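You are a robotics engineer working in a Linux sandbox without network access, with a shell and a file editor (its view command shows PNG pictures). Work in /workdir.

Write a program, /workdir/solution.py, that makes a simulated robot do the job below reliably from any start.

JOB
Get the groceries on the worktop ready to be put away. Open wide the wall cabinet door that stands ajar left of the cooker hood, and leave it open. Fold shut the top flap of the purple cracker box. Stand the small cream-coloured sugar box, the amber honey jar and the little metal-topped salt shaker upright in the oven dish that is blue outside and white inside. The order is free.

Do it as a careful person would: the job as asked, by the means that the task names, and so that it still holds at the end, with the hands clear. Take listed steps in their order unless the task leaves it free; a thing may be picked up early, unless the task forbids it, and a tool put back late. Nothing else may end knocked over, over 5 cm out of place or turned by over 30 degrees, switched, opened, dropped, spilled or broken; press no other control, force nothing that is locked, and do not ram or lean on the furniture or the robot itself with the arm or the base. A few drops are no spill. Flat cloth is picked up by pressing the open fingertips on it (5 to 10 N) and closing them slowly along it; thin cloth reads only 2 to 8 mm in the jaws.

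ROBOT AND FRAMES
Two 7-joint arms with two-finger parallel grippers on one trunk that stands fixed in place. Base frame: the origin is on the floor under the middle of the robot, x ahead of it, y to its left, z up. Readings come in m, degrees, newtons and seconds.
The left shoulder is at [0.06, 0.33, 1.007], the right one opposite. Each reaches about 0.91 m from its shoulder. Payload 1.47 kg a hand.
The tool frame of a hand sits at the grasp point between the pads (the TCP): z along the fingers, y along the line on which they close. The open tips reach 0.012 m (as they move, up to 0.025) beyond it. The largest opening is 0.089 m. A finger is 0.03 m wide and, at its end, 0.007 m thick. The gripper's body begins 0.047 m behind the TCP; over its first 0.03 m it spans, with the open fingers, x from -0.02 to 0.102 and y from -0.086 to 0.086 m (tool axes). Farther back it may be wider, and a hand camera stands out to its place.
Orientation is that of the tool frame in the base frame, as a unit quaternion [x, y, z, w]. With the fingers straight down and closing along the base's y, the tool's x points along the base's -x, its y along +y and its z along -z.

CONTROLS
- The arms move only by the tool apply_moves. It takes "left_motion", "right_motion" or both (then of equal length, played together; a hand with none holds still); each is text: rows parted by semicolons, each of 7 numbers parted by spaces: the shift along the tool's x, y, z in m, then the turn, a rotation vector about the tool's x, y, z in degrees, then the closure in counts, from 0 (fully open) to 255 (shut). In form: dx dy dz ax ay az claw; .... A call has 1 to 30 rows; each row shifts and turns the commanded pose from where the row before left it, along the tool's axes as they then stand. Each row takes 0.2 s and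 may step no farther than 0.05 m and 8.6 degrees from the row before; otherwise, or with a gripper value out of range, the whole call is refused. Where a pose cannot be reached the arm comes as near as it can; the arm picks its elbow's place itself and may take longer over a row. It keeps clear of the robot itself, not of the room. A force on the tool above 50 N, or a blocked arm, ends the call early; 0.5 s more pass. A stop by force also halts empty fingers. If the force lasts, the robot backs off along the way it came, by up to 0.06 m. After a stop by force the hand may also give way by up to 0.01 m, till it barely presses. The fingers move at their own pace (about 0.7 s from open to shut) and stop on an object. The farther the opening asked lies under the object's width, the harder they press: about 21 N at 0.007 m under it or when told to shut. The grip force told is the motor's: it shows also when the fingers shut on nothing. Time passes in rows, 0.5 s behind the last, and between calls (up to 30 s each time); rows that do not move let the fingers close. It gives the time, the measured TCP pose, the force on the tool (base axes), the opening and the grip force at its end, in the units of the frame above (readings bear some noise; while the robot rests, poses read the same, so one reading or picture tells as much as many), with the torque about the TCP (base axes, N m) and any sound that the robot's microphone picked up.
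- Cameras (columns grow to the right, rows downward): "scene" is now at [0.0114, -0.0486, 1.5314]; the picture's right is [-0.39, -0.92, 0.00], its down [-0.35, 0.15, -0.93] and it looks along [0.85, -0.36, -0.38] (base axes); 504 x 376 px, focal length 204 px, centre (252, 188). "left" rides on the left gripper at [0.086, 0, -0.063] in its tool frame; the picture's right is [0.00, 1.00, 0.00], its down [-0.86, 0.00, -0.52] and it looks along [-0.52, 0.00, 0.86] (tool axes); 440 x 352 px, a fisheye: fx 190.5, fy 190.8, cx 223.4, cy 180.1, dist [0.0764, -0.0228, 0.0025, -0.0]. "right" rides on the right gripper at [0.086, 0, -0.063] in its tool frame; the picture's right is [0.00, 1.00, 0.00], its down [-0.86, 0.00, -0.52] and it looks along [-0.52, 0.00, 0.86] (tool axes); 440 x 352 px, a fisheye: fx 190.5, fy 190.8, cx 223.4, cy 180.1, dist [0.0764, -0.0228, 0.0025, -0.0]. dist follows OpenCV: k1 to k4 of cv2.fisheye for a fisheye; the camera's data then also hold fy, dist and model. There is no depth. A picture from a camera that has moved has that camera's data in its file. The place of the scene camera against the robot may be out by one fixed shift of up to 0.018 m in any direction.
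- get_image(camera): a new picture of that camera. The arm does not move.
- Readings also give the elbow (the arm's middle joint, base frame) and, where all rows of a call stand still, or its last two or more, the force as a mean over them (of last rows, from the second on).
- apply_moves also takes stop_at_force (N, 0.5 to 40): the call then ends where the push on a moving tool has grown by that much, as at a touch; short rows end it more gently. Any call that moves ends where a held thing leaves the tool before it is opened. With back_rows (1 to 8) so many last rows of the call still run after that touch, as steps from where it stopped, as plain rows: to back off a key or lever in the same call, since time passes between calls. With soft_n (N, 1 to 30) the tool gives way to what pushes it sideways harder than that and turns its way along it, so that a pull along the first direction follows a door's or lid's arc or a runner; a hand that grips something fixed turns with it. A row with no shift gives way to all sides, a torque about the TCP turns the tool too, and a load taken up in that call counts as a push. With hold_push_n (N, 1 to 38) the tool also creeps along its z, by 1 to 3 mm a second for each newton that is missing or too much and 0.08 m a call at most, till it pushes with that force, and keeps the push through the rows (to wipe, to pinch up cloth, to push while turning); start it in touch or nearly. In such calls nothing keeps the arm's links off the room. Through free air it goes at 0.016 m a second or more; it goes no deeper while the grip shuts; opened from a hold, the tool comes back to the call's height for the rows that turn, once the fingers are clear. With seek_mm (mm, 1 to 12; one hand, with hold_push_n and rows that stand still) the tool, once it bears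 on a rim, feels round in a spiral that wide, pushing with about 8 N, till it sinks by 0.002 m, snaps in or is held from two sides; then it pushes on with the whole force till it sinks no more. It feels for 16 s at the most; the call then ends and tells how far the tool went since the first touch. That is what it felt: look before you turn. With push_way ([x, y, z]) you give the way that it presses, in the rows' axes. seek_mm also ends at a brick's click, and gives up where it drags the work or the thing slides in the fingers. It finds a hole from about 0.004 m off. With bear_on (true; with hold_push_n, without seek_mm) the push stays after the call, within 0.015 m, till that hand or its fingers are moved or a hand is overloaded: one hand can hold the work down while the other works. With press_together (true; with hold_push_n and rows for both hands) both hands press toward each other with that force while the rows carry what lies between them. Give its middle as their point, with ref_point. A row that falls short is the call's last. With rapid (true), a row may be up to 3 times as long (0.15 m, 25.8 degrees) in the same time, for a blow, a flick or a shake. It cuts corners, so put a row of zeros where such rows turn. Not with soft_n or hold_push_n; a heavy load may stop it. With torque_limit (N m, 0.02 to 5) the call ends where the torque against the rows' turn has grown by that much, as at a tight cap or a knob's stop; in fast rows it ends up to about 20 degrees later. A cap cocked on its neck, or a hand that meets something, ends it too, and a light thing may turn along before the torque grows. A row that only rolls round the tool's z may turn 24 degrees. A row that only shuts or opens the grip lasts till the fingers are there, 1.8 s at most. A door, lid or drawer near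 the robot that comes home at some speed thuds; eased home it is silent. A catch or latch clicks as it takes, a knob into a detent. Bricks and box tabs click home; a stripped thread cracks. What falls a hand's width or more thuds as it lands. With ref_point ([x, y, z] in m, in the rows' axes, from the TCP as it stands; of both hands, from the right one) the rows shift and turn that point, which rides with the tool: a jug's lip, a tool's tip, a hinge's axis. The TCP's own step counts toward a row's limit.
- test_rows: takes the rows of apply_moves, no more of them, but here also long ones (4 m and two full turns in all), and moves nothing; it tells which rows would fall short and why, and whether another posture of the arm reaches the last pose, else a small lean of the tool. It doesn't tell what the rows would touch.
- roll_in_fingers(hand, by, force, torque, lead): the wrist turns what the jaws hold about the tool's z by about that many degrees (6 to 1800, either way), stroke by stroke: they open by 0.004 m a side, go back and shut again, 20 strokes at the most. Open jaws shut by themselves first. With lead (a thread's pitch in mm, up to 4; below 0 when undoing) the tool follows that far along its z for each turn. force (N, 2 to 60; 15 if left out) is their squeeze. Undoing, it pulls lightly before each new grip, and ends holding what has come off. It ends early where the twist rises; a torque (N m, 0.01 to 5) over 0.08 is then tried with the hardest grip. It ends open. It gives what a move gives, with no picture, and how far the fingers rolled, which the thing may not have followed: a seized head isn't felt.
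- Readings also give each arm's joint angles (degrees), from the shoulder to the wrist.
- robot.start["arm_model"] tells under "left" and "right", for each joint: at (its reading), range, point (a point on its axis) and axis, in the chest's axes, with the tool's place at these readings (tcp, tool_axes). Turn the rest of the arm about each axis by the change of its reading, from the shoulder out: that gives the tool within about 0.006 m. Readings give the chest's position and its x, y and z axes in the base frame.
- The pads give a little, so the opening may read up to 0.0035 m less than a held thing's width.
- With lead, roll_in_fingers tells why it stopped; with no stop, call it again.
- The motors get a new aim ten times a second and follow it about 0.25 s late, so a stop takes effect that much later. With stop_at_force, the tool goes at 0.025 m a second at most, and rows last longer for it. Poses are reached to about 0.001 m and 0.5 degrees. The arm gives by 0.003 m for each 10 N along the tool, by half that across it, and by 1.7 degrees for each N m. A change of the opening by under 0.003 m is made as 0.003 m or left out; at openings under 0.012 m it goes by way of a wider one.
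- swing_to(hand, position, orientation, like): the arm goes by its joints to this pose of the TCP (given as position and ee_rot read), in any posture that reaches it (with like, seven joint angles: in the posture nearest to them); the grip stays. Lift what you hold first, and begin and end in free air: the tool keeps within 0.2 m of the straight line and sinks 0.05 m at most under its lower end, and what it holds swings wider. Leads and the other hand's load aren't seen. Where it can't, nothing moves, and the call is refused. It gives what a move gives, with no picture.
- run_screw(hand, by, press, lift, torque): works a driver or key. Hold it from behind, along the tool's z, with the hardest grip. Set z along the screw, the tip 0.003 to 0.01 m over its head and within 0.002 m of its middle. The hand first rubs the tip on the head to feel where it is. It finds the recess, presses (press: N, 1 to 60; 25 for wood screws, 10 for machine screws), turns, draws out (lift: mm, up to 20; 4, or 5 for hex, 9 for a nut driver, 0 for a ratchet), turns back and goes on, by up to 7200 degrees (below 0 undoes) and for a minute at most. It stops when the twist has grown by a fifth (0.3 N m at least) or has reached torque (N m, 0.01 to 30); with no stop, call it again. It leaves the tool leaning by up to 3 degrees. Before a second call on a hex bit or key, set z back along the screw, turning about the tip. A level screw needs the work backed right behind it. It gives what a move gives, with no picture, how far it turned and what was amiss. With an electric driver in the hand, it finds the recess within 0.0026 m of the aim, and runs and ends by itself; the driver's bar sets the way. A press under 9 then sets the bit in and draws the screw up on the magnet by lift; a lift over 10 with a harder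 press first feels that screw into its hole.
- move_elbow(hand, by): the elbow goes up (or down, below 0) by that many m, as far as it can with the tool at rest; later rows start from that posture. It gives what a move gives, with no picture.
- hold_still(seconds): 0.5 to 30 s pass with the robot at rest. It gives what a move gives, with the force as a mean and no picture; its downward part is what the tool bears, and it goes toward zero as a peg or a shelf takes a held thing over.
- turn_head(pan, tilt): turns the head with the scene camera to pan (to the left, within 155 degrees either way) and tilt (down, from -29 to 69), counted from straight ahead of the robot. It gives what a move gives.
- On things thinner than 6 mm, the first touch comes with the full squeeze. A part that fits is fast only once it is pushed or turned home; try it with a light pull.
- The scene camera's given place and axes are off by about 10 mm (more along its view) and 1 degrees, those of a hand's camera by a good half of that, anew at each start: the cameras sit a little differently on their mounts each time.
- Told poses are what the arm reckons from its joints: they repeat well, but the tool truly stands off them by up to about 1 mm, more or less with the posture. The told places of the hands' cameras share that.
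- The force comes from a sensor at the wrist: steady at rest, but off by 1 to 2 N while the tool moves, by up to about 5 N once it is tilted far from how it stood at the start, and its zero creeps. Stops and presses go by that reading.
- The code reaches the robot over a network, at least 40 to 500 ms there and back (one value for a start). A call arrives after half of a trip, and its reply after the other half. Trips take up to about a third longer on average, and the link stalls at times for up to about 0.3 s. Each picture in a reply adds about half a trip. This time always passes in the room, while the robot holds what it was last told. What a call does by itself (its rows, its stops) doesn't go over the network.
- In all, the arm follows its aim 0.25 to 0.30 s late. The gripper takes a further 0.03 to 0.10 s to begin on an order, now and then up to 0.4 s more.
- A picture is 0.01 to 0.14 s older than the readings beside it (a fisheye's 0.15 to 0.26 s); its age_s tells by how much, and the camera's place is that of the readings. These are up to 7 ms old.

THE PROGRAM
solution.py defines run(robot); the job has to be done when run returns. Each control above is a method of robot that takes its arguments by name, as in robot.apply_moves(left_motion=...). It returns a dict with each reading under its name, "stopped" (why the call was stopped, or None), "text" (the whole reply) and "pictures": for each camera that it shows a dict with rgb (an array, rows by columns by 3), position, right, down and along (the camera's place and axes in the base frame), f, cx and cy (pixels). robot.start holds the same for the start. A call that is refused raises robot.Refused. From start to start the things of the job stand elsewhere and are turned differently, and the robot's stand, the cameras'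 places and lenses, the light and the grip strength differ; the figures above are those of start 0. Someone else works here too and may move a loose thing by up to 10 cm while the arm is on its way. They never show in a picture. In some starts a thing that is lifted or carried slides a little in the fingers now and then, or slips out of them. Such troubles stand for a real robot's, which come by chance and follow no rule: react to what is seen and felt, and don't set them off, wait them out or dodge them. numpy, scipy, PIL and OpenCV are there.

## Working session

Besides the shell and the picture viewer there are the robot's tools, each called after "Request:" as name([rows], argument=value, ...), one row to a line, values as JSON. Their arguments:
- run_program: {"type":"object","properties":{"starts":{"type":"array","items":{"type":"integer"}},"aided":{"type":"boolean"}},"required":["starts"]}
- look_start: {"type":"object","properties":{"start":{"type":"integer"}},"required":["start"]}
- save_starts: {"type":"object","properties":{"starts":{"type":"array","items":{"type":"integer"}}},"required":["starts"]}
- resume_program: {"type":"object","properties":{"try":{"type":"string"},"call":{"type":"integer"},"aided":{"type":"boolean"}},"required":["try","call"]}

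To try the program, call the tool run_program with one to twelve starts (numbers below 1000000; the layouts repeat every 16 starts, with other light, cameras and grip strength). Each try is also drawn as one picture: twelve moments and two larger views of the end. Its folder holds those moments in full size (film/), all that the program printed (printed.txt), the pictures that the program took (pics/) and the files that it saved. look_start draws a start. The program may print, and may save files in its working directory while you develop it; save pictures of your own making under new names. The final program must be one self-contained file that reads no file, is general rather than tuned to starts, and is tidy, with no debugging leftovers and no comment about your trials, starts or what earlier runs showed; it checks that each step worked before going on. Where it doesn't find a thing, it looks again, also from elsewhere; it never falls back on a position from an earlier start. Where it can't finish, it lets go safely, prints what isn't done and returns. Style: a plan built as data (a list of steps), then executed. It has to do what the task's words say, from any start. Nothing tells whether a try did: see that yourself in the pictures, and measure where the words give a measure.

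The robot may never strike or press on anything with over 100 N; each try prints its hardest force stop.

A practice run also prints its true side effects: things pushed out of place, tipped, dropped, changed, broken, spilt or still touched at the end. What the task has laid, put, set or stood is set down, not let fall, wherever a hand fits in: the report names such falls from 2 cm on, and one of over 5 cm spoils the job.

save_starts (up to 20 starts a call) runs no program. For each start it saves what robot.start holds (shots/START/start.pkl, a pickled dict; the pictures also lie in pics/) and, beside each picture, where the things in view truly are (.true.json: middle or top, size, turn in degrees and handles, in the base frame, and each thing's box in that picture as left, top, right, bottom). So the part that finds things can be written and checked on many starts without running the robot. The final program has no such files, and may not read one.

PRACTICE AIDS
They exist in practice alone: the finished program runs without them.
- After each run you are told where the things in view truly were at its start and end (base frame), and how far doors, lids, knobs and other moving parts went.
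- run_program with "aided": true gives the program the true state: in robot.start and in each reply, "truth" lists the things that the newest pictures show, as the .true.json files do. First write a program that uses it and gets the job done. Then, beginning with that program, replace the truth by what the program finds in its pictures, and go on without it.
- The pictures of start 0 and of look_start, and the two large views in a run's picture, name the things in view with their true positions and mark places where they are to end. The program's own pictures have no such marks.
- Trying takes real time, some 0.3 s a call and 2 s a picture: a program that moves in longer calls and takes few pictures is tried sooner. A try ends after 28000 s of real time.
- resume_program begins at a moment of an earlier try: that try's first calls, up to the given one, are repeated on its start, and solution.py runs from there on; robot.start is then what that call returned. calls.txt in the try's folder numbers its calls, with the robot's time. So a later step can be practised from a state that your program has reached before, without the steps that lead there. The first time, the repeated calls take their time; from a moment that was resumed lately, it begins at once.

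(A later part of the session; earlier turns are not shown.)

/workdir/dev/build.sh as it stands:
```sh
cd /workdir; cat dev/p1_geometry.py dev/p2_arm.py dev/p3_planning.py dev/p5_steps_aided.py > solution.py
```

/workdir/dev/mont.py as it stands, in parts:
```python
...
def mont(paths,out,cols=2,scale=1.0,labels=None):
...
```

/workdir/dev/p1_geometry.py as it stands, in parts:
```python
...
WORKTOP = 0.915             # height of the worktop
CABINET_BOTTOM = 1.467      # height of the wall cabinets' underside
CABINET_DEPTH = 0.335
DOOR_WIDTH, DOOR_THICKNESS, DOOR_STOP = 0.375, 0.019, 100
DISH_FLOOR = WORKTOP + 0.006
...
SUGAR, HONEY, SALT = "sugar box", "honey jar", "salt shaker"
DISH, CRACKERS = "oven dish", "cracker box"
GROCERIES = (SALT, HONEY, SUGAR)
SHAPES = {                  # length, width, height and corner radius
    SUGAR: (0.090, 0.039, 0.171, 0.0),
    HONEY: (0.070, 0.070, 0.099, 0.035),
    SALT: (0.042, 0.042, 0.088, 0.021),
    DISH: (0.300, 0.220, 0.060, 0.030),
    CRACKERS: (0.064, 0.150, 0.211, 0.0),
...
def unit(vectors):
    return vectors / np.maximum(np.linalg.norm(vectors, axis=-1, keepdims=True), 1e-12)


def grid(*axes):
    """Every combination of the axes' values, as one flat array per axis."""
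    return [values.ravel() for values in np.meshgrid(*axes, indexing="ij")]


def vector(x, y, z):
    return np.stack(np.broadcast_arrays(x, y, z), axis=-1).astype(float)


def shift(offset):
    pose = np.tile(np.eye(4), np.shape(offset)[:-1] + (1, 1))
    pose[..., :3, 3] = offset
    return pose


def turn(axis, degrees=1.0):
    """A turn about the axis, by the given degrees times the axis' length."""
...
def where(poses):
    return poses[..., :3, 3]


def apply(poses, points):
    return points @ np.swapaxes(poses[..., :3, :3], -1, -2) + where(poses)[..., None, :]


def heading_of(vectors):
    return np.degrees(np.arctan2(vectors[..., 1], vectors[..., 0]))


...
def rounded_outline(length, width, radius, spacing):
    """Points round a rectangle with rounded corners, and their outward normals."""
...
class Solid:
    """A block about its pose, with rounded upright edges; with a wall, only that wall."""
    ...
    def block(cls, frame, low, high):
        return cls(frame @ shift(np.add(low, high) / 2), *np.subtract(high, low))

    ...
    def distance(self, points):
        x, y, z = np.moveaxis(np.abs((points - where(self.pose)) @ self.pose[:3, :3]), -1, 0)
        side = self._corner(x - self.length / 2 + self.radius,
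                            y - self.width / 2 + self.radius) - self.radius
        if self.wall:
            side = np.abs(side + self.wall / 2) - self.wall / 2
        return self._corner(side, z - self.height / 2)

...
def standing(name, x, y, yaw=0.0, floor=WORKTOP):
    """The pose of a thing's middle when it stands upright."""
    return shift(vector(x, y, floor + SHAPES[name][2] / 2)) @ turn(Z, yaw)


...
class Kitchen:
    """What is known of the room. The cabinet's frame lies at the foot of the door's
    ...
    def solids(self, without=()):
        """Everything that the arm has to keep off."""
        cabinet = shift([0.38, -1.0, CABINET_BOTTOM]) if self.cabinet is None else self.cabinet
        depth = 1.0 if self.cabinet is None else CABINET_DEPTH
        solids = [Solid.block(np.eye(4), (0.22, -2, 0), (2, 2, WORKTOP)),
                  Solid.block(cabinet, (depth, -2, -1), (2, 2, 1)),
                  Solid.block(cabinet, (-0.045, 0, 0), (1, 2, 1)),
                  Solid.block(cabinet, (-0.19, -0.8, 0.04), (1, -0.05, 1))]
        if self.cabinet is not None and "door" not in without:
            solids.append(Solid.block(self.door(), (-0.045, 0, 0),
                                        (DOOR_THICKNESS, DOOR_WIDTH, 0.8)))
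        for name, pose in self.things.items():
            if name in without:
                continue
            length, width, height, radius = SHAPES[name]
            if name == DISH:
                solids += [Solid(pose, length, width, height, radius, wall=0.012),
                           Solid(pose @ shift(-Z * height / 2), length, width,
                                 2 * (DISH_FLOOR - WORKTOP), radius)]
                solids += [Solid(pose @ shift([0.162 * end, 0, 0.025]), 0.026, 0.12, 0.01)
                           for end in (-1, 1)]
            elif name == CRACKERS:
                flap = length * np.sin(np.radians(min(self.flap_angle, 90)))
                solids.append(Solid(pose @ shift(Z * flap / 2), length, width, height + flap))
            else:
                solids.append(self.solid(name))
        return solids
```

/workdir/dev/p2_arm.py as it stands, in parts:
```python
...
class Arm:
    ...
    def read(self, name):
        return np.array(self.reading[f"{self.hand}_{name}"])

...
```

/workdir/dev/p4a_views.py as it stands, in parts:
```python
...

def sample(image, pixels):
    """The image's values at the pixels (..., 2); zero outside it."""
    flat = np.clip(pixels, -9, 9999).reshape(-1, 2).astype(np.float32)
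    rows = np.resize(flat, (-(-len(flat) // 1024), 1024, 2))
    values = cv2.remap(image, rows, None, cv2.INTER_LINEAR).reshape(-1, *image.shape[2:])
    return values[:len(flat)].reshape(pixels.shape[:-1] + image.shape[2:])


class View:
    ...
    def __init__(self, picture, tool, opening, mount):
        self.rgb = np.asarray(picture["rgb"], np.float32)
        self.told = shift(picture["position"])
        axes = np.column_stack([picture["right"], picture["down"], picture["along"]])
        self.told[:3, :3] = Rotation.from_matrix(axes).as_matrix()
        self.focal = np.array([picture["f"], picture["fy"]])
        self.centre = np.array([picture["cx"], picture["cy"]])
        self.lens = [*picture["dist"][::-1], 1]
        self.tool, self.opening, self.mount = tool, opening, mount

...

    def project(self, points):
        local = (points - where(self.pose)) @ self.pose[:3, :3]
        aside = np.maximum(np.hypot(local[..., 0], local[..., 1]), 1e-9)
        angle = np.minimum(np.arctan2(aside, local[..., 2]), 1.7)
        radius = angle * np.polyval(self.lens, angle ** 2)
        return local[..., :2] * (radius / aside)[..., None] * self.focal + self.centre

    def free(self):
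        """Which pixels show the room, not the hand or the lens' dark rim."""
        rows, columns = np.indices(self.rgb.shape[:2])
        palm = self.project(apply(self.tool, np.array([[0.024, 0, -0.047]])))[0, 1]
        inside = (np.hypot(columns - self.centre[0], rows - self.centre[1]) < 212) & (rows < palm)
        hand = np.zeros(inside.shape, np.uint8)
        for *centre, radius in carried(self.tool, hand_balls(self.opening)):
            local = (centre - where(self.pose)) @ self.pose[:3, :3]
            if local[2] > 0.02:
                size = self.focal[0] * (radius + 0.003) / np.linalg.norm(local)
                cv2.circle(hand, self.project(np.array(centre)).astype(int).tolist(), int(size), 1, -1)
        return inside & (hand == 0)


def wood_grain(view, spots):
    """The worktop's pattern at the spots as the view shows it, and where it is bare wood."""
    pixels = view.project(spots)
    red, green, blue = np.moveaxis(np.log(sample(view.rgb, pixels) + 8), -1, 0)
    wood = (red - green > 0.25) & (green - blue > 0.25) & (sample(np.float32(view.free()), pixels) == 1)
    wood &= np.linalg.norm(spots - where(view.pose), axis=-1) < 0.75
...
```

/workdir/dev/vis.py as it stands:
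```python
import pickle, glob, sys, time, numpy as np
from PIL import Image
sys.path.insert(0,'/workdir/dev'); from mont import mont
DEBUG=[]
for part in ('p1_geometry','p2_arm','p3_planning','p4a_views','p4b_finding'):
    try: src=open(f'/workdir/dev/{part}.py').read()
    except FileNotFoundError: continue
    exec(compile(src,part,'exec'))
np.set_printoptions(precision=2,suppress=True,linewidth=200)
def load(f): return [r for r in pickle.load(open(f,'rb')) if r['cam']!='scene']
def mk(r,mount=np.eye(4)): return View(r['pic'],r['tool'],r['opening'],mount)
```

```bash
cd /workdir/dev; export OMP_NUM_THREADS=1 OPENBLAS_NUM_THREADS=1
python3 - <<'E'
s=open('p1_geometry.py').read()
s=s.replace("CABINET_DEPTH = 0.335\n","FRONT_EDGE, WALL = -0.280, 0.417    # the worktop's edges, from the cabinets' front\n")
s=s.replace("depth = 1.0 if self.cabinet is None else CABINET_DEPTH","depth = 1.0 if self.cabinet is None else WALL - 0.03")
open('p1_geometry.py','w').write(s)
s=open('p4a_views.py').read()
s=s.replace('''    def project(self, points):
        local = (points - where(self.pose)) @ self.pose[:3, :3]
        aside = np.maximum(np.hypot(local[..., 0], local[..., 1]), 1e-9)
        angle = np.minimum(np.arctan2(aside, local[..., 2]), 1.7)
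        radius = angle * np.polyval(self.lens, angle ** 2)
        return local[..., :2] * (radius / aside)[..., None] * self.focal + self.centre
''','''    def project(self, points):
        local = np.float32((points - where(self.pose)) @ self.pose[:3, :3])
        aside = np.maximum(np.hypot(local[..., 0], local[..., 1]), 1e-9)
        angle = np.minimum(np.arctan2(aside, local[..., 2]), 1.7)
        radius = angle * np.polyval(self.lens, angle ** 2)
        return local[..., :2] * (radius / aside)[..., None] * self.focal + self.centre

    def on_worktop(self):
        """Where each pixel's ray meets the worktop's plane (far away if it never does)."""
        offsets = (np.dstack(np.indices(self.rgb.shape[:2])[::-1]) - self.centre) / self.focal
        angles = np.linspace(0, 1.7, 200)
        angle = np.interp(np.linalg.norm(offsets, axis=-1, keepdims=True),
                          angles * np.polyval(self.lens, angles ** 2), angles)
        rays = np.dstack([unit(offsets) * np.sin(angle), np.cos(angle)]) @ self.pose[:3, :3].T
        return where(self.pose) + rays * (WORKTOP - self.pose[2, 3]) / np.minimum(rays[..., 2:], -0.01)

    def covered(self, points, margin):
        """The pixels within the outline of the points, and a margin round it."""
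        mask = np.zeros(self.rgb.shape[:2], np.uint8)
        ahead = points[unit(points - where(self.pose)) @ self.pose[:3, 2] > 0.2]
        if len(ahead):
            outline = cv2.convexHull(np.int32(np.round(self.project(ahead))))
            cv2.fillConvexPoly(mask, outline, 1)
            cv2.polylines(mask, [outline], True, 1, 2 * margin + 1)
        return mask > 0
''')
s=s.replace('''np.array([picture["f"], picture["fy"]])''','''np.float32([picture["f"], picture["fy"]])''').replace('''np.array([picture["cx"], picture["cy"]])''','''np.float32([picture["cx"], picture["cy"]])''').replace('''[*picture["dist"][::-1], 1]''','''np.float32([*picture["dist"][::-1], 1])''')
s=s.replace('''self.rgb = np.asarray(picture["rgb"], np.float32)''','''self.rgb = np.asarray(picture["rgb"], np.float32)
        self.colours = colour_likelihoods(self.rgb)''')
s=s.replace('''def sample(image''','''# Mean and spread of each colour's redness, yellowness and brightness, in logarithms.
COLOURS = {
    "wood": ((0.07, 0.91, 4.10), (0.055, 0.13, 0.36)),
    "shade": ((0.12, 0.55, 3.25), (0.07, 0.21, 0.35)),
    "white": ((-0.01, 0.11, 5.30), (0.04, 0.10, 0.27)),
    "grey": ((-0.02, 0.28, 4.60), (0.06, 0.14, 0.42)),
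    "black": ((-0.02, 0.05, 3.10), (0.08, 0.15, 0.50)),
    "blue": ((-0.34, -0.75, 4.00), (0.19, 0.20, 0.45)),
    "green": ((-0.33, 0.55, 4.55), (0.09, 0.16, 0.50)),
    "gold": ((-0.19, 1.20, 4.35), (0.09, 0.24, 0.42)),
    "amber": ((0.50, 0.30, 4.00), (0.19, 0.18, 0.48)),
    "purple": ((1.10, -0.25, 3.80), (0.42, 0.25, 0.45)),
    "card": ((0.07, 0.62, 4.65), (0.10, 0.14, 0.35)),
    "any": ((0.10, 0.40, 4.30), (0.45, 0.60, 0.85)),
}
# The share of each colour in what a material looks like.
MATERIALS = {
    "worktop": dict(wood=0.90, shade=0.08),
    "wall": dict(green=0.92, white=0.03, grey=0.02),
    "hob": dict(black=0.85, grey=0.08, shade=0.05),
    "floor": dict(white=0.40, grey=0.30, black=0.25),
    "glaze": dict(white=0.85, grey=0.12),
    "enamel": dict(blue=0.70, black=0.18, shade=0.08),
    "dish": dict(white=0.78, grey=0.08, blue=0.12),
    "gilt": dict(gold=0.85, card=0.05, grey=0.03, white=0.03),
    "jar": dict(amber=0.55, white=0.20, grey=0.18, shade=0.03),
    "chrome": dict(grey=0.42, white=0.17, green=0.17, wood=0.08, black=0.08, card=0.05),
    "salt": dict(white=0.62, grey=0.30, card=0.05),
    "carton": dict(white=0.40, grey=0.33, card=0.19, green=0.02, gold=0.02),
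    "print": dict(purple=0.42, amber=0.18, card=0.13, gold=0.07, grey=0.07, white=0.07),
    "flap": dict(purple=0.55, amber=0.15, grey=0.10, white=0.10, black=0.05),
    "lining": dict(card=0.35, shade=0.25, wood=0.15, grey=0.12, black=0.10),
}


def colour_likelihoods(rgb):
    features = np.log(rgb + 8) @ np.float32([[1, -1.45, 0.45], [0, 1, -1], [1 / 3] * 3]).T
    return np.dstack([np.exp(-0.5 * (((features - mean) / spread) ** 2).sum(axis=-1)) / spread.prod()
                      for mean, spread in np.float32(list(COLOURS.values()))])


def sample(image''')
s=s.replace('''    def free(self):''','''    def likelihood(self, material):
        shares = {"any": 0.03, **MATERIALS[material]}
        return self.colours @ np.float32([shares.get(colour, 0) for colour in COLOURS]) + 1e-4

    def free(self):''')
open('p4a_views.py','w').write(s)
E
cat > p4b_finding.py <<'E'


# --------------------------------------------------------------------- finding

@dataclass
class Surface:
    """Points strewn evenly over a thing, in an order that makes any first few a fair sample."""
    points: np.ndarray
    normals: np.ndarray
    materials: np.ndarray

    @classmethod
    def of(cls, parts, density):
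        """Each part is a solid, its size at the foot against that at the top, and the
        materials of its sides, top and underside (None where they never show)."""
        chance, faces = np.random.default_rng(0), []
        for solid, taper, side, top, underside in parts:
            ring, outward = rounded_outline(solid.length, solid.width, solid.radius, 0.0005)
            count = int(len(ring) * 0.0005 * solid.height * density)
            pick, rise = chance.integers(len(ring), size=count), chance.uniform(size=(count, 1))
            walls = ring[pick] * (taper + (1 - taper) * rise) + Z * solid.height * (rise - 0.5)
            slope = (1 - taper) * (ring * outward).sum(axis=1, keepdims=True) / solid.height
            flat = chance.uniform(-0.5, 0.5, (int(solid.length * solid.width * density), 3))
            flat = flat * [solid.length, solid.width, 0]
            flat = flat[replace(solid, pose=np.eye(4)).distance(flat) < 0]
            for points, normals, material in [(walls, unit(outward - Z * slope)[pick], side),
                                              (flat + Z * solid.height / 2, Z, top),
                                              (flat * taper - Z * solid.height / 2, -Z, underside)]:
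                if material:
                    faces.append((apply(solid.pose, points),
                                  np.broadcast_to(normals, points.shape) @ solid.pose[:3, :3].T,
                                  np.full(len(points), list(MATERIALS).index(material))))
        order = chance.permutation(sum(len(face[0]) for face in faces))
        return cls(*[np.concatenate(column)[order] for column in zip(*faces)])


def surface(name, flap_angle):
    """What a thing looks like, in its own frame."""
    length, width, height, radius = SHAPES[name]

    def slab(foot, top, *size, x=0.0):
        size = size or (length, width, radius)
        return Solid(shift([x, 0, (foot + top - height) / 2]), *size[:2], top - foot, size[2])

    if name == SUGAR:
        return Surface.of([(slab(0, height), 1, "carton", "glaze", "carton")], 1.2e5)
    if name == HONEY:
        return Surface.of([(slab(0, 0.078), 1, "jar", None, "jar"),
                           (slab(0.078, 0.085, 0.058, 0.058, 0.029), 1.2, "jar", None, None),
                           (slab(0.085, height, 0.06, 0.06, 0.03), 1, "gilt", "gilt", None)], 2e5)
    if name == SALT:
        return Surface.of([(slab(0.003, 0.064, 0.036, 0.036, 0.018), 1.05, "salt", None, "salt"),
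                           (slab(0.064, 0.08, 0.038, 0.038, 0.019), 1, "chrome", None, None),
                           (slab(0.08, height, 0.02, 0.02, 0.01), 1.9, "chrome", "chrome", None)], 4e5)
    if name == DISH:
        return Surface.of([(slab(0, 0.056), 0.9, "enamel", None, None),
                           (slab(0.056, height, 0.293, 0.213, 0.028), 1, None, "glaze", None)]
                          + [(slab(0.05, 0.057, 0.025, 0.11, 0.01, x=0.162 * end), 1, None, "enamel", None)
                             for end in (-1, 1)], 6e4)
    flap = shift([length / 2, 0, height / 2]) @ turn(Y, flap_angle)
    parts = [(slab(0, height), 1, "print", "lining" if flap_angle > 10 else None, None),
             (Solid.block(flap, (-length, -width / 2, 0), (0, width / 2, 0.001)), 1, None, "flap", "lining")]
    return Surface.of(parts, 8e4)


def evidence(view, kitchen, name):
    """For each material, how far each pixel speaks for it (1) or for what the kitchen would
    show without the named thing (-1); and which pixels have a say."""
    x, y, _ = np.moveaxis(apply(np.linalg.inv(kitchen.cabinet), view.on_worktop()), -1, 0)
    usual = np.select([x > WALL, x < FRONT_EDGE, y < 0],
                      [view.likelihood(material) for material in ("wall", "floor", "hob")],
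                      view.likelihood("worktop"))
    heard = view.free()
    for other, pose in kitchen.things.items():
        if other == name:
            continue
        covered = view.covered(apply(pose, surface(other, kitchen.flap_angle).points), 2)
        if other == DISH:
            usual = np.where(covered, view.likelihood("dish"), usual)
        else:
            heard &= ~covered
    heard[[0, -1]] = heard[:, [0, -1]] = False
    likelihoods = np.array([view.likelihood(material) for material in MATERIALS])
    return (likelihoods - usual) / (likelihoods + usual) * heard, heard


def match(looks, poses, views, votes, count=None):
    """How well the views speak for the thing in each pose, and how much of it they show,
    both summed over its visible surface."""
    points, normals, materials = looks.points[:count], looks.normals[:count], looks.materials[:count]
    score, shown = np.zeros((2, len(poses)))
    for part in np.array_split(np.arange(len(poses)), 1 + len(poses) * len(points) // 200000):
        placed = apply(poses[part], points)
        for view, (vote, heard) in zip(views, votes):
            eyes = apply(np.linalg.inv(poses[part]), where(view.pose)[None])[:, 0]
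            facing = (np.maximum(eyes @ normals.T - (points * normals).sum(axis=1), 0)
                      / np.linalg.norm(eyes, axis=1, keepdims=True))
            pixels = np.clip(view.project(placed) + 0.5, 0, np.subtract(heard.shape[::-1], 1))
            column, row = np.moveaxis(pixels.astype(int), -1, 0)
            score[part] += (facing * vote[materials, row, column]).mean(axis=1)
            shown[part] += (facing * heard[row, column]).mean(axis=1)
    return score, shown


def climb(score, start, steps, rounds=8):
    """The numbers near the start that score best, sought in ever finer steps."""
    moves = np.unique(np.transpose(grid(*[(-step, 0, step) for step in steps])), axis=0)
    for fineness in range(rounds):
        trials = start + moves * 0.62 ** fineness
        start = trials[np.argmax(score(trials))]
    return start


def stances(name):
    """The ways a thing can rest: its tilt, and the height of its middle."""
    length, width, height, radius = SHAPES[name]
    ways = [(np.eye(4), height / 2), (turn(Y, 90), length / 2), (turn(X, 90), width / 2)]
    return ways[:1 if name not in GROCERIES else 2 if radius else 3]


@dataclass
class Sighting:
    pose: np.ndarray
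    score: float
    shown: float

    @property
    def quality(self):
        return self.score / max(self.shown, 1e-6)


def locate(kitchen, name, views, centre, span, ways):
    """The best pose of the thing in one of those stances, within the span of the centre."""
    looks, votes = surface(name, kitchen.flap_angle), [evidence(view, kitchen, name) for view in views]
    spacing = 0.008 if name in GROCERIES else 0.016
    sightings = []
    for tilt, height in ways:
        def poses(numbers):
            x, y, yaw = numbers.T
            floor = np.full(len(x), WORKTOP)
            if name in GROCERIES and DISH in kitchen.things:
                floor[kitchen.solid(DISH).distance(vector(x, y, DISH_FLOOR)) < 0] = DISH_FLOOR
            return shift(vector(x, y, floor + height)) @ turn(Z, yaw) @ tilt

        turns = tilt[2, 2] < 0.5 or name not in (HONEY, SALT)
        yaws = np.arange(0, 180 if name in (SUGAR, DISH) else 360, 15) if turns else [0]
        trials = np.transpose(grid(*[np.arange(-reach, reach + 1e-6, spacing) + middle
                                     for middle, reach in zip(centre, span)], [0]))
        if len(trials) > 2000:
            trials = trials[np.argsort(-match(looks, poses(trials), views, votes, 40)[0])[:400]]
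        trials = np.concatenate([trials + Z * yaw for yaw in yaws])
        for count, keep in ((40, 300), (400, 1)):
            trials = trials[np.argsort(-match(looks, poses(trials), views, votes, count)[0])[:keep]]
        best = climb(lambda numbers: match(looks, poses(numbers), views, votes)[0],
                     trials[0], (spacing / 2, spacing / 2, 7 * turns))
        pose = poses(best[None])
        sightings.append(Sighting(pose[0], *np.ravel(match(looks, pose, views, votes))))
    return max(sightings, key=lambda sighting: sighting.score)


def contrast(views, images, inside, outside):
    """How much brighter the images are at the inside points than at the outside ones."""
    total = 0
    for view, image in zip(views, images):
        both = np.dstack([image, view.free()]).astype(np.float32)
        first, second = sample(both, view.project(inside)), sample(both, view.project(outside))
        step = np.clip(first[..., 0] - second[..., 0], -0.3, 1)
        total = total + (step * (first[..., 1] + second[..., 1] == 2)).mean(axis=-1)
    return total


def find_cabinet(views):
    """The cabinet's frame, from where the worktop's wood ends: at the wall, at the
    front and at the hob, which lies under the cooker hood."""
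    woods = [view.likelihood("worktop") / (view.likelihood("worktop") + view.likelihood("hob")
                                           + view.likelihood("floor") + view.likelihood("wall"))
             for view in views]
    along, height = np.linspace(0, 1, 24), WORKTOP - CABINET_BOTTOM
    edges = np.vstack([vector(WALL, 0.7 * along, height), vector(FRONT_EDGE, 0.7 * along, height),
                       vector(FRONT_EDGE + 0.6 * along, 0, height)])
    inward = np.repeat([-X, X, Y], len(along), axis=0)

    def frames(numbers):
        return shift(vector(numbers[..., 0], numbers[..., 1], CABINET_BOTTOM)) @ turn(Z, numbers[..., 2])

    def score(numbers, bands=(0.003, 0.008, 0.02)):
        return sum(contrast(views, woods, apply(frames(numbers), edges + band * inward),
                            apply(frames(numbers), edges - band * inward)) for band in bands)

    trials = np.transpose(grid(np.arange(0.4, 1.0, 0.02), np.arange(-1.1, -0.4, 0.02), range(-12, 13, 3)))
    best = climb(score, trials[np.argmax(score(trials, [0.025]))], (0.01, 0.01, 1.5))
    return frames(best), score(best) / 3
E
cat > /tmp/t1.py <<'E'
exec(open('/workdir/dev/vis.py').read())
M=pickle.load(open('/workdir/dev/mounts.pkl','rb'))
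def truths(R):
    T={}
    for r in R:
        for t in r['truth']: T.setdefault(t['name'],t)
    return T
for f in sorted(glob.glob('/workdir/runs/00[89]*/record.pkl')):
    R=load(f); T=truths(R); t0=time.time()
    V=[mk(r,M[f,'right']) for r in R if r['cam']=='right' and r['tag']=='survey']
    k=Kitchen(); k.cabinet,q=find_cabinet(V); k.flap_angle=60
    out='%s cab %s %.1f q%.1f'%(f[-18:-11],((where(k.cabinet)-T['middle wall cabinet right door']['pivot'])[:2]*1000).round(),heading_of(k.cabinet[:3,0]),q)
    c=apply(k.cabinet,np.array([[0.05,0.55,0]]))[0]
    for n in (DISH,CRACKERS,SUGAR,HONEY,SALT):
        s=locate(k,n,V,c[:2],(0.35,0.6),stances(n)); k.things[n]=s.pose; t=T[n]
        dy=(heading_of(s.pose[:3,0])-t['yaw']-(90 if n==CRACKERS else 0)+90)%180-90
        out+=' | %s %s%s%s q%.2f s%.2f'%(n[:3],((where(s.pose)-t['centre'])[:2]*1000).round().astype(int),'' if n in(HONEY,SALT) else ' %.0f°'%dy,'' if s.pose[2,2]>.9 else ' LYING',s.quality,s.shown)
    print(out,'%.0fs'%(time.time()-t0))
E
python3 /tmp/t1.py
```

```text
_start0 cab [-4.  2.] -0.4 q1.5 | ove [2 1] -0° q0.98 s1.13 | cra [4 3] 1° q0.60 s0.18 | sug [-5 -9] 1° q0.65 s0.30 | hon [-1 -2] q0.68 s0.19 | sal [-2 -2] q0.79 s0.63 7s
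_start1 cab [-4.  2.] -0.1 q1.5 | ove [2 4] 0° q0.99 s1.18 | cra [2 4] 0° q0.55 s0.21 | sug [ 0 -1] 0° q0.76 s0.15 | hon [1 2] q0.59 s0.26 | sal [-1  1] q0.85 s0.57 5s
_start2 cab [-1.  1.] 0.3 q1.5 | ove [3 0] -1° q0.98 s0.98 | cra [12 27] -5° q0.43 s0.12 | sug [-9 -1] -3° q0.59 s0.11 | hon [-1 -1] q0.61 s0.26 | sal [-1 -2] q0.78 s0.66 5s
_start3 cab [0. 4.] 0.0 q1.5 | ove [1 3] -0° q0.97 s1.11 | cra [-5  0] 2° q0.44 s0.13 | sug [ 1 -3] 2° q0.74 s0.35 | hon [-5 19] LYING q0.44 s0.17 | sal [-96 309] LYING q0.54 s0.50 6s
start11 cab [-2.  6.] -0.1 q1.6 | ove [1 5] -1° q0.98 s1.05 | cra [ 58 230] -74° q0.28 s0.28 | sug [4 0] -4° q0.85 s0.48 | hon [-2  2] q0.70 s0.34 | sal [-2  3] q0.91 s0.52 5s
start14 cab [1. 4.] -0.1 q1.3 | ove [2 4] -0° q0.98 s1.20 | cra [-26 159] -13° q0.52 s0.16 | sug [-37  27] 48° LYING q0.53 s0.25 | hon [-4  1] q0.77 s0.25 | sal [-1  2] q0.91 s0.61 6s
_start4 cab [-2.  2.] -0.4 q1.5 | ove [2 2] 1° q0.94 s0.96 | cra [4 6] 2° q0.62 s0.21 | sug [ 2 -3] -5° q0.90 s0.23 | hon [-1 -1] q0.71 s0.21 | sal [-2 -1] q0.88 s0.57 6s
_start5 cab [5. 1.] 0.4 q1.2 | ove [1 3] 1° q0.98 s1.03 | cra [ 0 10] 3° q0.49 s0.16 | sug [-34  -4] 89° LYING q0.59 s0.20 | hon [ 1 -2] q0.65 s0.26 | sal [-1  0] q0.78 s0.56 6s
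_start7 cab [-5.  5.] -0.5 q1.8 | ove [4 4] -0° q0.97 s0.98 | cra [ 80 197] 87° q0.75 s0.34 | sug [ 1 -1] 3° q0.94 s0.49 | hon [0 3] q0.82 s0.44 | sal [2 1] q0.91 s0.64 6s
_start9 cab [-2.  4.] -0.2 q1.6 | ove [2 4] -0° q0.98 s1.16 | cra [-1  0] 1° q0.53 s0.18 | sug [ 2 -4] -1° q0.76 s0.24 | hon [0 2] q0.71 s0.43 | sal [161 393] LYING q0.29 s0.66 6s
```

```bash
cd /workdir/dev; export OMP_NUM_THREADS=1 OPENBLAS_NUM_THREADS=1; cat >> vis.py <<'E'
M=pickle.load(open('/workdir/dev/mounts.pkl','rb'))
def truths(R):
    T={}
    for r in R:
        for t in r['truth']: T.setdefault(t['name'],t)
    return T
def tpose(t): return standing(t['name'],*t['centre'][:2],t['yaw']+(90 if t['name']==CRACKERS else 0),t['foot_top_z'][0])
def overlay(v,k,img=None,col=(255,0,255)):
    im=np.ascontiguousarray(np.uint8(v.rgb if img is None else img))
    for n,p in k.things.items():
        m=np.uint8(v.covered(apply(p,surface(n,k.flap_angle).points),0))
        cv2.drawContours(im,cv2.findContours(m,cv2.RETR_LIST,cv2.CHAIN_APPROX_NONE)[0],-1,col,1)
    return Image.fromarray(im)
E
cat > /tmp/t2.py <<'E'
exec(open('/workdir/dev/vis.py').read())
tiles=[]
for st in sys.argv[1:]:
    f=glob.glob(f'/workdir/runs/00[89]_start{st}/record.pkl')[0]
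    R=load(f); T=truths(R)
    V=[mk(r,M[f,'right']) for r in R if r['cam']=='right' and r['tag']=='survey']
    k=Kitchen(); k.cabinet,q=find_cabinet(V); k.flap_angle=60
    c=apply(k.cabinet,np.array([[0.05,0.55,0]]))[0]
    for n in (DISH,CRACKERS,SUGAR,HONEY,SALT):
        s=locate(k,n,V,c[:2],(0.35,0.6),stances(n)); k.things[n]=s.pose
    tiles+=[overlay(v,k) for v in V]
    e=evidence(V[0],k,SALT)[0][list(MATERIALS).index('salt')]; tiles.append(Image.fromarray(np.uint8(128+127*e)))
mont(tiles,'/workdir/dev/m1.png',4,1)
E
python3 /tmp/t2.py 3 14 9
```

```text
(no output)
```

View /workdir/dev/m1.png

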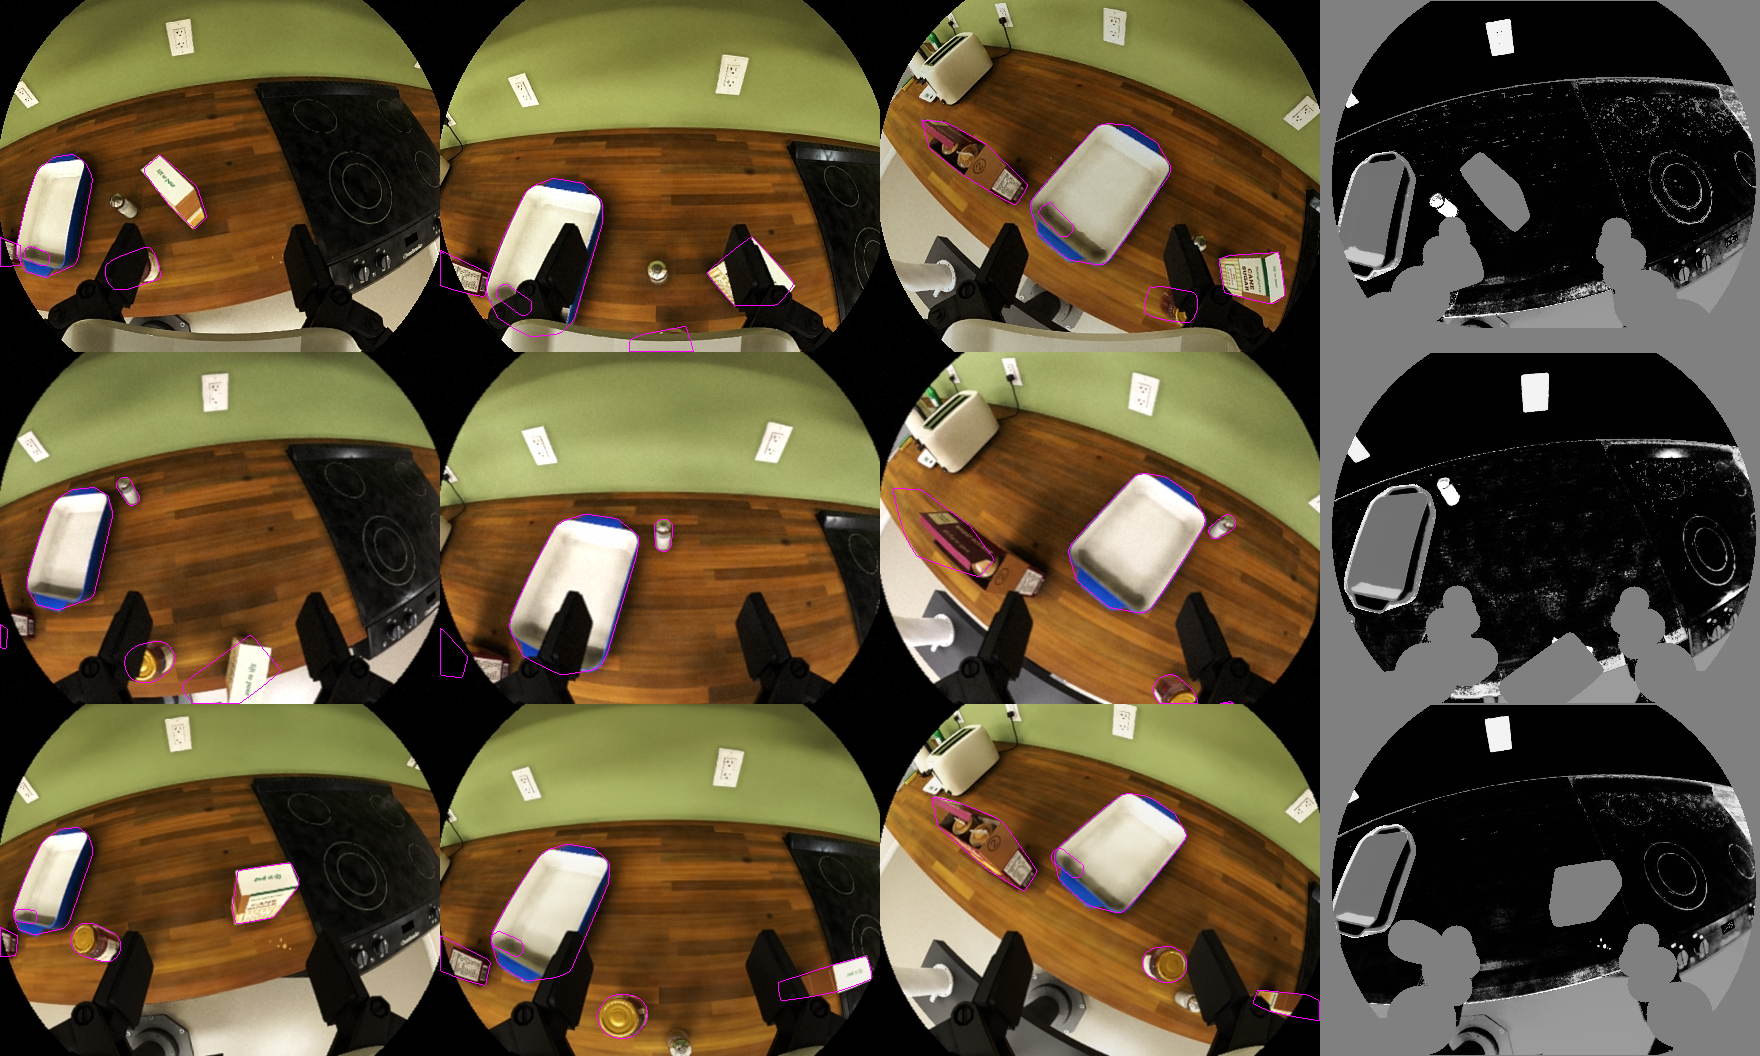

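```bash
cd /workdir/runs/009_start7; ls; grep -n -i -e click -e sound -e thud calls.txt | cut -c1-250 | head; sed -n 28,40p calls.txt | cut -c1-200; cat printed.txt | head -20 | cut -c1-300; python3 - <<'E'
import pickle
s=pickle.load(open('/workdir/shots/0/start.pkl','rb'))
print(s.keys()); print(s['arm_model']['right']['range'],s['arm_model']['left']['range'])
E
```

```text
calls.txt
film
film.png
log.txt
pics
printed.txt
record.pkl
solution.py
28 41.1 s apply_moves
29 41.4 s get_image
30 48.1 s apply_moves
31 51.0 s apply_moves
32 53.7 s apply_moves
33 53.8 s get_image
34 56.3 s apply_moves
35 56.4 s get_image
36 57.3 s apply_moves
37 57.5 s get_image
38 65.5 s apply_moves
39 65.6 s get_image
40 67.8 s apply_moves
dict_keys(['stopped', 'text', 't', 'left_position', 'left_ee_rot', 'left_ft_force', 'left_moment', 'left_opening', 'left_grasp_force', 'left_joint angles', 'left_elbow', 'right_position', 'right_ee_rot', 'right_ft_force', 'right_moment', 'right_opening', 'right_grasp_force', 'right_joint angles', 'right_elbow', 'chest position', 'chest axes', 'head pan, tilt', 'pictures', 'arm_model'])
[[-175.0, 175.0], [-116.0, 118.0], [-175.0, 175.0], [-3.0, 181.0], [-175.0, 175.0], [-95.0, 178.0], [-175.0, 175.0]] [[-175.0, 175.0], [-116.0, 118.0], [-175.0, 175.0], [-3.0, 181.0], [-175.0, 175.0], [-95.0, 178.0], [-175.0, 175.0]]
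```

```bash
cd /workdir/dev; export OMP_NUM_THREADS=1 OPENBLAS_NUM_THREADS=1; cat >> p4b_finding.py <<'E'


def find_door(views, cabinet):
    """The door's angle, from the outline of its bright face, and how clearly that shows."""
    along, angles = np.linspace(0.03, 0.97, 24), np.arange(0, 120, 0.5)
    edges = np.vstack([vector(0, DOOR_WIDTH * along, 0), vector(0, DOOR_WIDTH, 0.3 * along)])
    inward = np.repeat([Z, -Y], len(along), axis=0)
    doors, scores = cabinet @ turn(Z, angles), 0
    for view in views:
        behind = apply(np.linalg.inv(doors), where(view.pose)[None])[:, 0, 0] > 0
        faces = doors @ shift(vector(DOOR_THICKNESS * behind, 0, 0))
        light = np.log(view.rgb.mean(axis=-1) + 8)
        for band in (0.004, 0.008):
            scores += contrast([view], [light], apply(faces, edges + band * inward),
                               apply(faces, edges - band * inward)) / (2 * len(views))
    DEBUG.append(scores)
    return angles[np.argmax(scores)], scores.max()
E
cat > /tmp/t3.py <<'E'
exec(open('/workdir/dev/vis.py').read())
for f in sorted(glob.glob('/workdir/runs/00[89]*/record.pkl')):
    R=load(f); T=truths(R)
    V=[mk(r,M[f,'right']) for r in R if r['cam']=='right' and r['tag']=='survey']
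    cab,q=find_cabinet(V); out=f[-18:-11]
    for tag,sl in (('door',slice(0,3)),('door',slice(0,1)),('door',slice(1,2)),('door',slice(2,3)),('door near',slice(0,1)),('door open',slice(0,1)),('door open',slice(1,3))):
        W=[mk(r,M[f,'right']) for r in R if r['tag']==tag][sl]
        if W:
            a,s=find_door(W,cab); sc=DEBUG[-1]; far=np.abs(np.arange(0,120,.5)-a)>10
            out+=' | %.1f %.2f (%.2f@%.0f)'%(a,s,sc[far].max(),np.arange(0,120,.5)[far][sc[far].argmax()])
    print(out)
E
python3 /tmp/t3.py
```

```text
_start0 | 30.0 0.38 (0.12@41) | 27.0 0.34 (0.14@38) | 28.0 0.60 (0.27@39) | 32.5 0.46 (0.27@18)
_start1 | 26.5 0.45 (0.18@38) | 29.5 0.25 (0.15@42) | 27.0 0.73 (0.20@43) | 30.0 0.58 (0.28@0)
_start2 | 29.5 0.38 (0.12@40) | 26.5 0.26 (0.13@44) | 29.0 0.53 (0.12@59) | 31.0 0.47 (0.36@4)
_start3 | 28.0 0.29 (0.17@38) | 3.0 0.16 (0.15@25) | 27.5 0.50 (0.17@40) | 32.0 0.46 (0.16@42)
start11 | 30.5 0.48 (0.18@41) | 27.0 0.45 (0.22@40) | 30.0 0.66 (0.20@43) | 33.0 0.44 (0.38@4) | 32.5 0.19 (0.03@45) | 103.5 0.78 (0.46@4) | 97.5 0.32 (0.28@0)
start14 | 30.5 0.16 (0.12@1) | 1.0 0.32 (0.06@17) | 27.0 0.14 (0.12@44) | 30.5 0.48 (0.13@41) | 33.0 0.25 (0.10@22) | 103.5 0.67 (0.48@0) | 1.0 0.33 (0.12@100)
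_start4 | 30.0 0.46 (0.15@48) | 27.0 0.46 (0.28@38) | 28.0 0.71 (0.32@38) | 31.0 0.48 (0.23@16) | 33.0 0.19 (0.07@22) | 103.5 0.61 (0.27@0) | 100.5 0.30 (0.28@111)
_start5 | 31.0 0.25 (0.10@0) | 36.0 0.14 (0.10@22) | 27.0 0.53 (0.28@40) | 31.5 0.44 (0.19@0) | 33.0 0.17 (0.06@22) | 102.5 0.53 (0.27@0) | 0.0 0.34 (0.22@87)
_start7 | 31.0 0.57 (0.21@45) | 28.5 0.75 (0.22@48) | 30.5 0.90 (0.26@45) | 35.5 0.45 (0.27@0) | 32.5 0.27 (0.06@47) | 104.0 0.73 (0.39@3) | 100.5 0.43 (0.35@111)
_start9 | 30.0 0.35 (0.16@46) | 27.0 0.24 (0.19@38) | 28.0 0.56 (0.26@46) | 32.0 0.45 (0.20@0) | 32.5 0.27 (0.06@21) | 103.5 0.63 (0.25@0) | 94.0 0.28 (0.27@0)
```

```bash
cd /workdir/dev; export OMP_NUM_THREADS=1 OPENBLAS_NUM_THREADS=1; cat > /tmp/t4.py <<'E'
exec(open('/workdir/dev/vis.py').read())
tiles=[];lab=[]
for f in sorted(glob.glob('/workdir/runs/00[89]*/record.pkl'))[:6]:
    R=load(f); i=[j for j,r in enumerate(R) if r['tag']=='after salt shaker']
    if not i: continue
    for r in (R[i[0]],R[i[0]+1],R[-1]):
        t=[t for t in r['truth'] if t['name']==SALT]
        if not t: continue
        v=mk(r,M[f,'right']); c=v.project(np.array(t[0]['centre'])).astype(int)
        tiles.append(Image.fromarray(np.uint8(v.rgb)).crop((c[0]-55,c[1]-55,c[0]+55,c[1]+55))); lab.append(r['tag'])
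mont(tiles,'/workdir/dev/m1.png',6,2.4,lab)
E
python3 /tmp/t4.py
```

```text
(no output)
```

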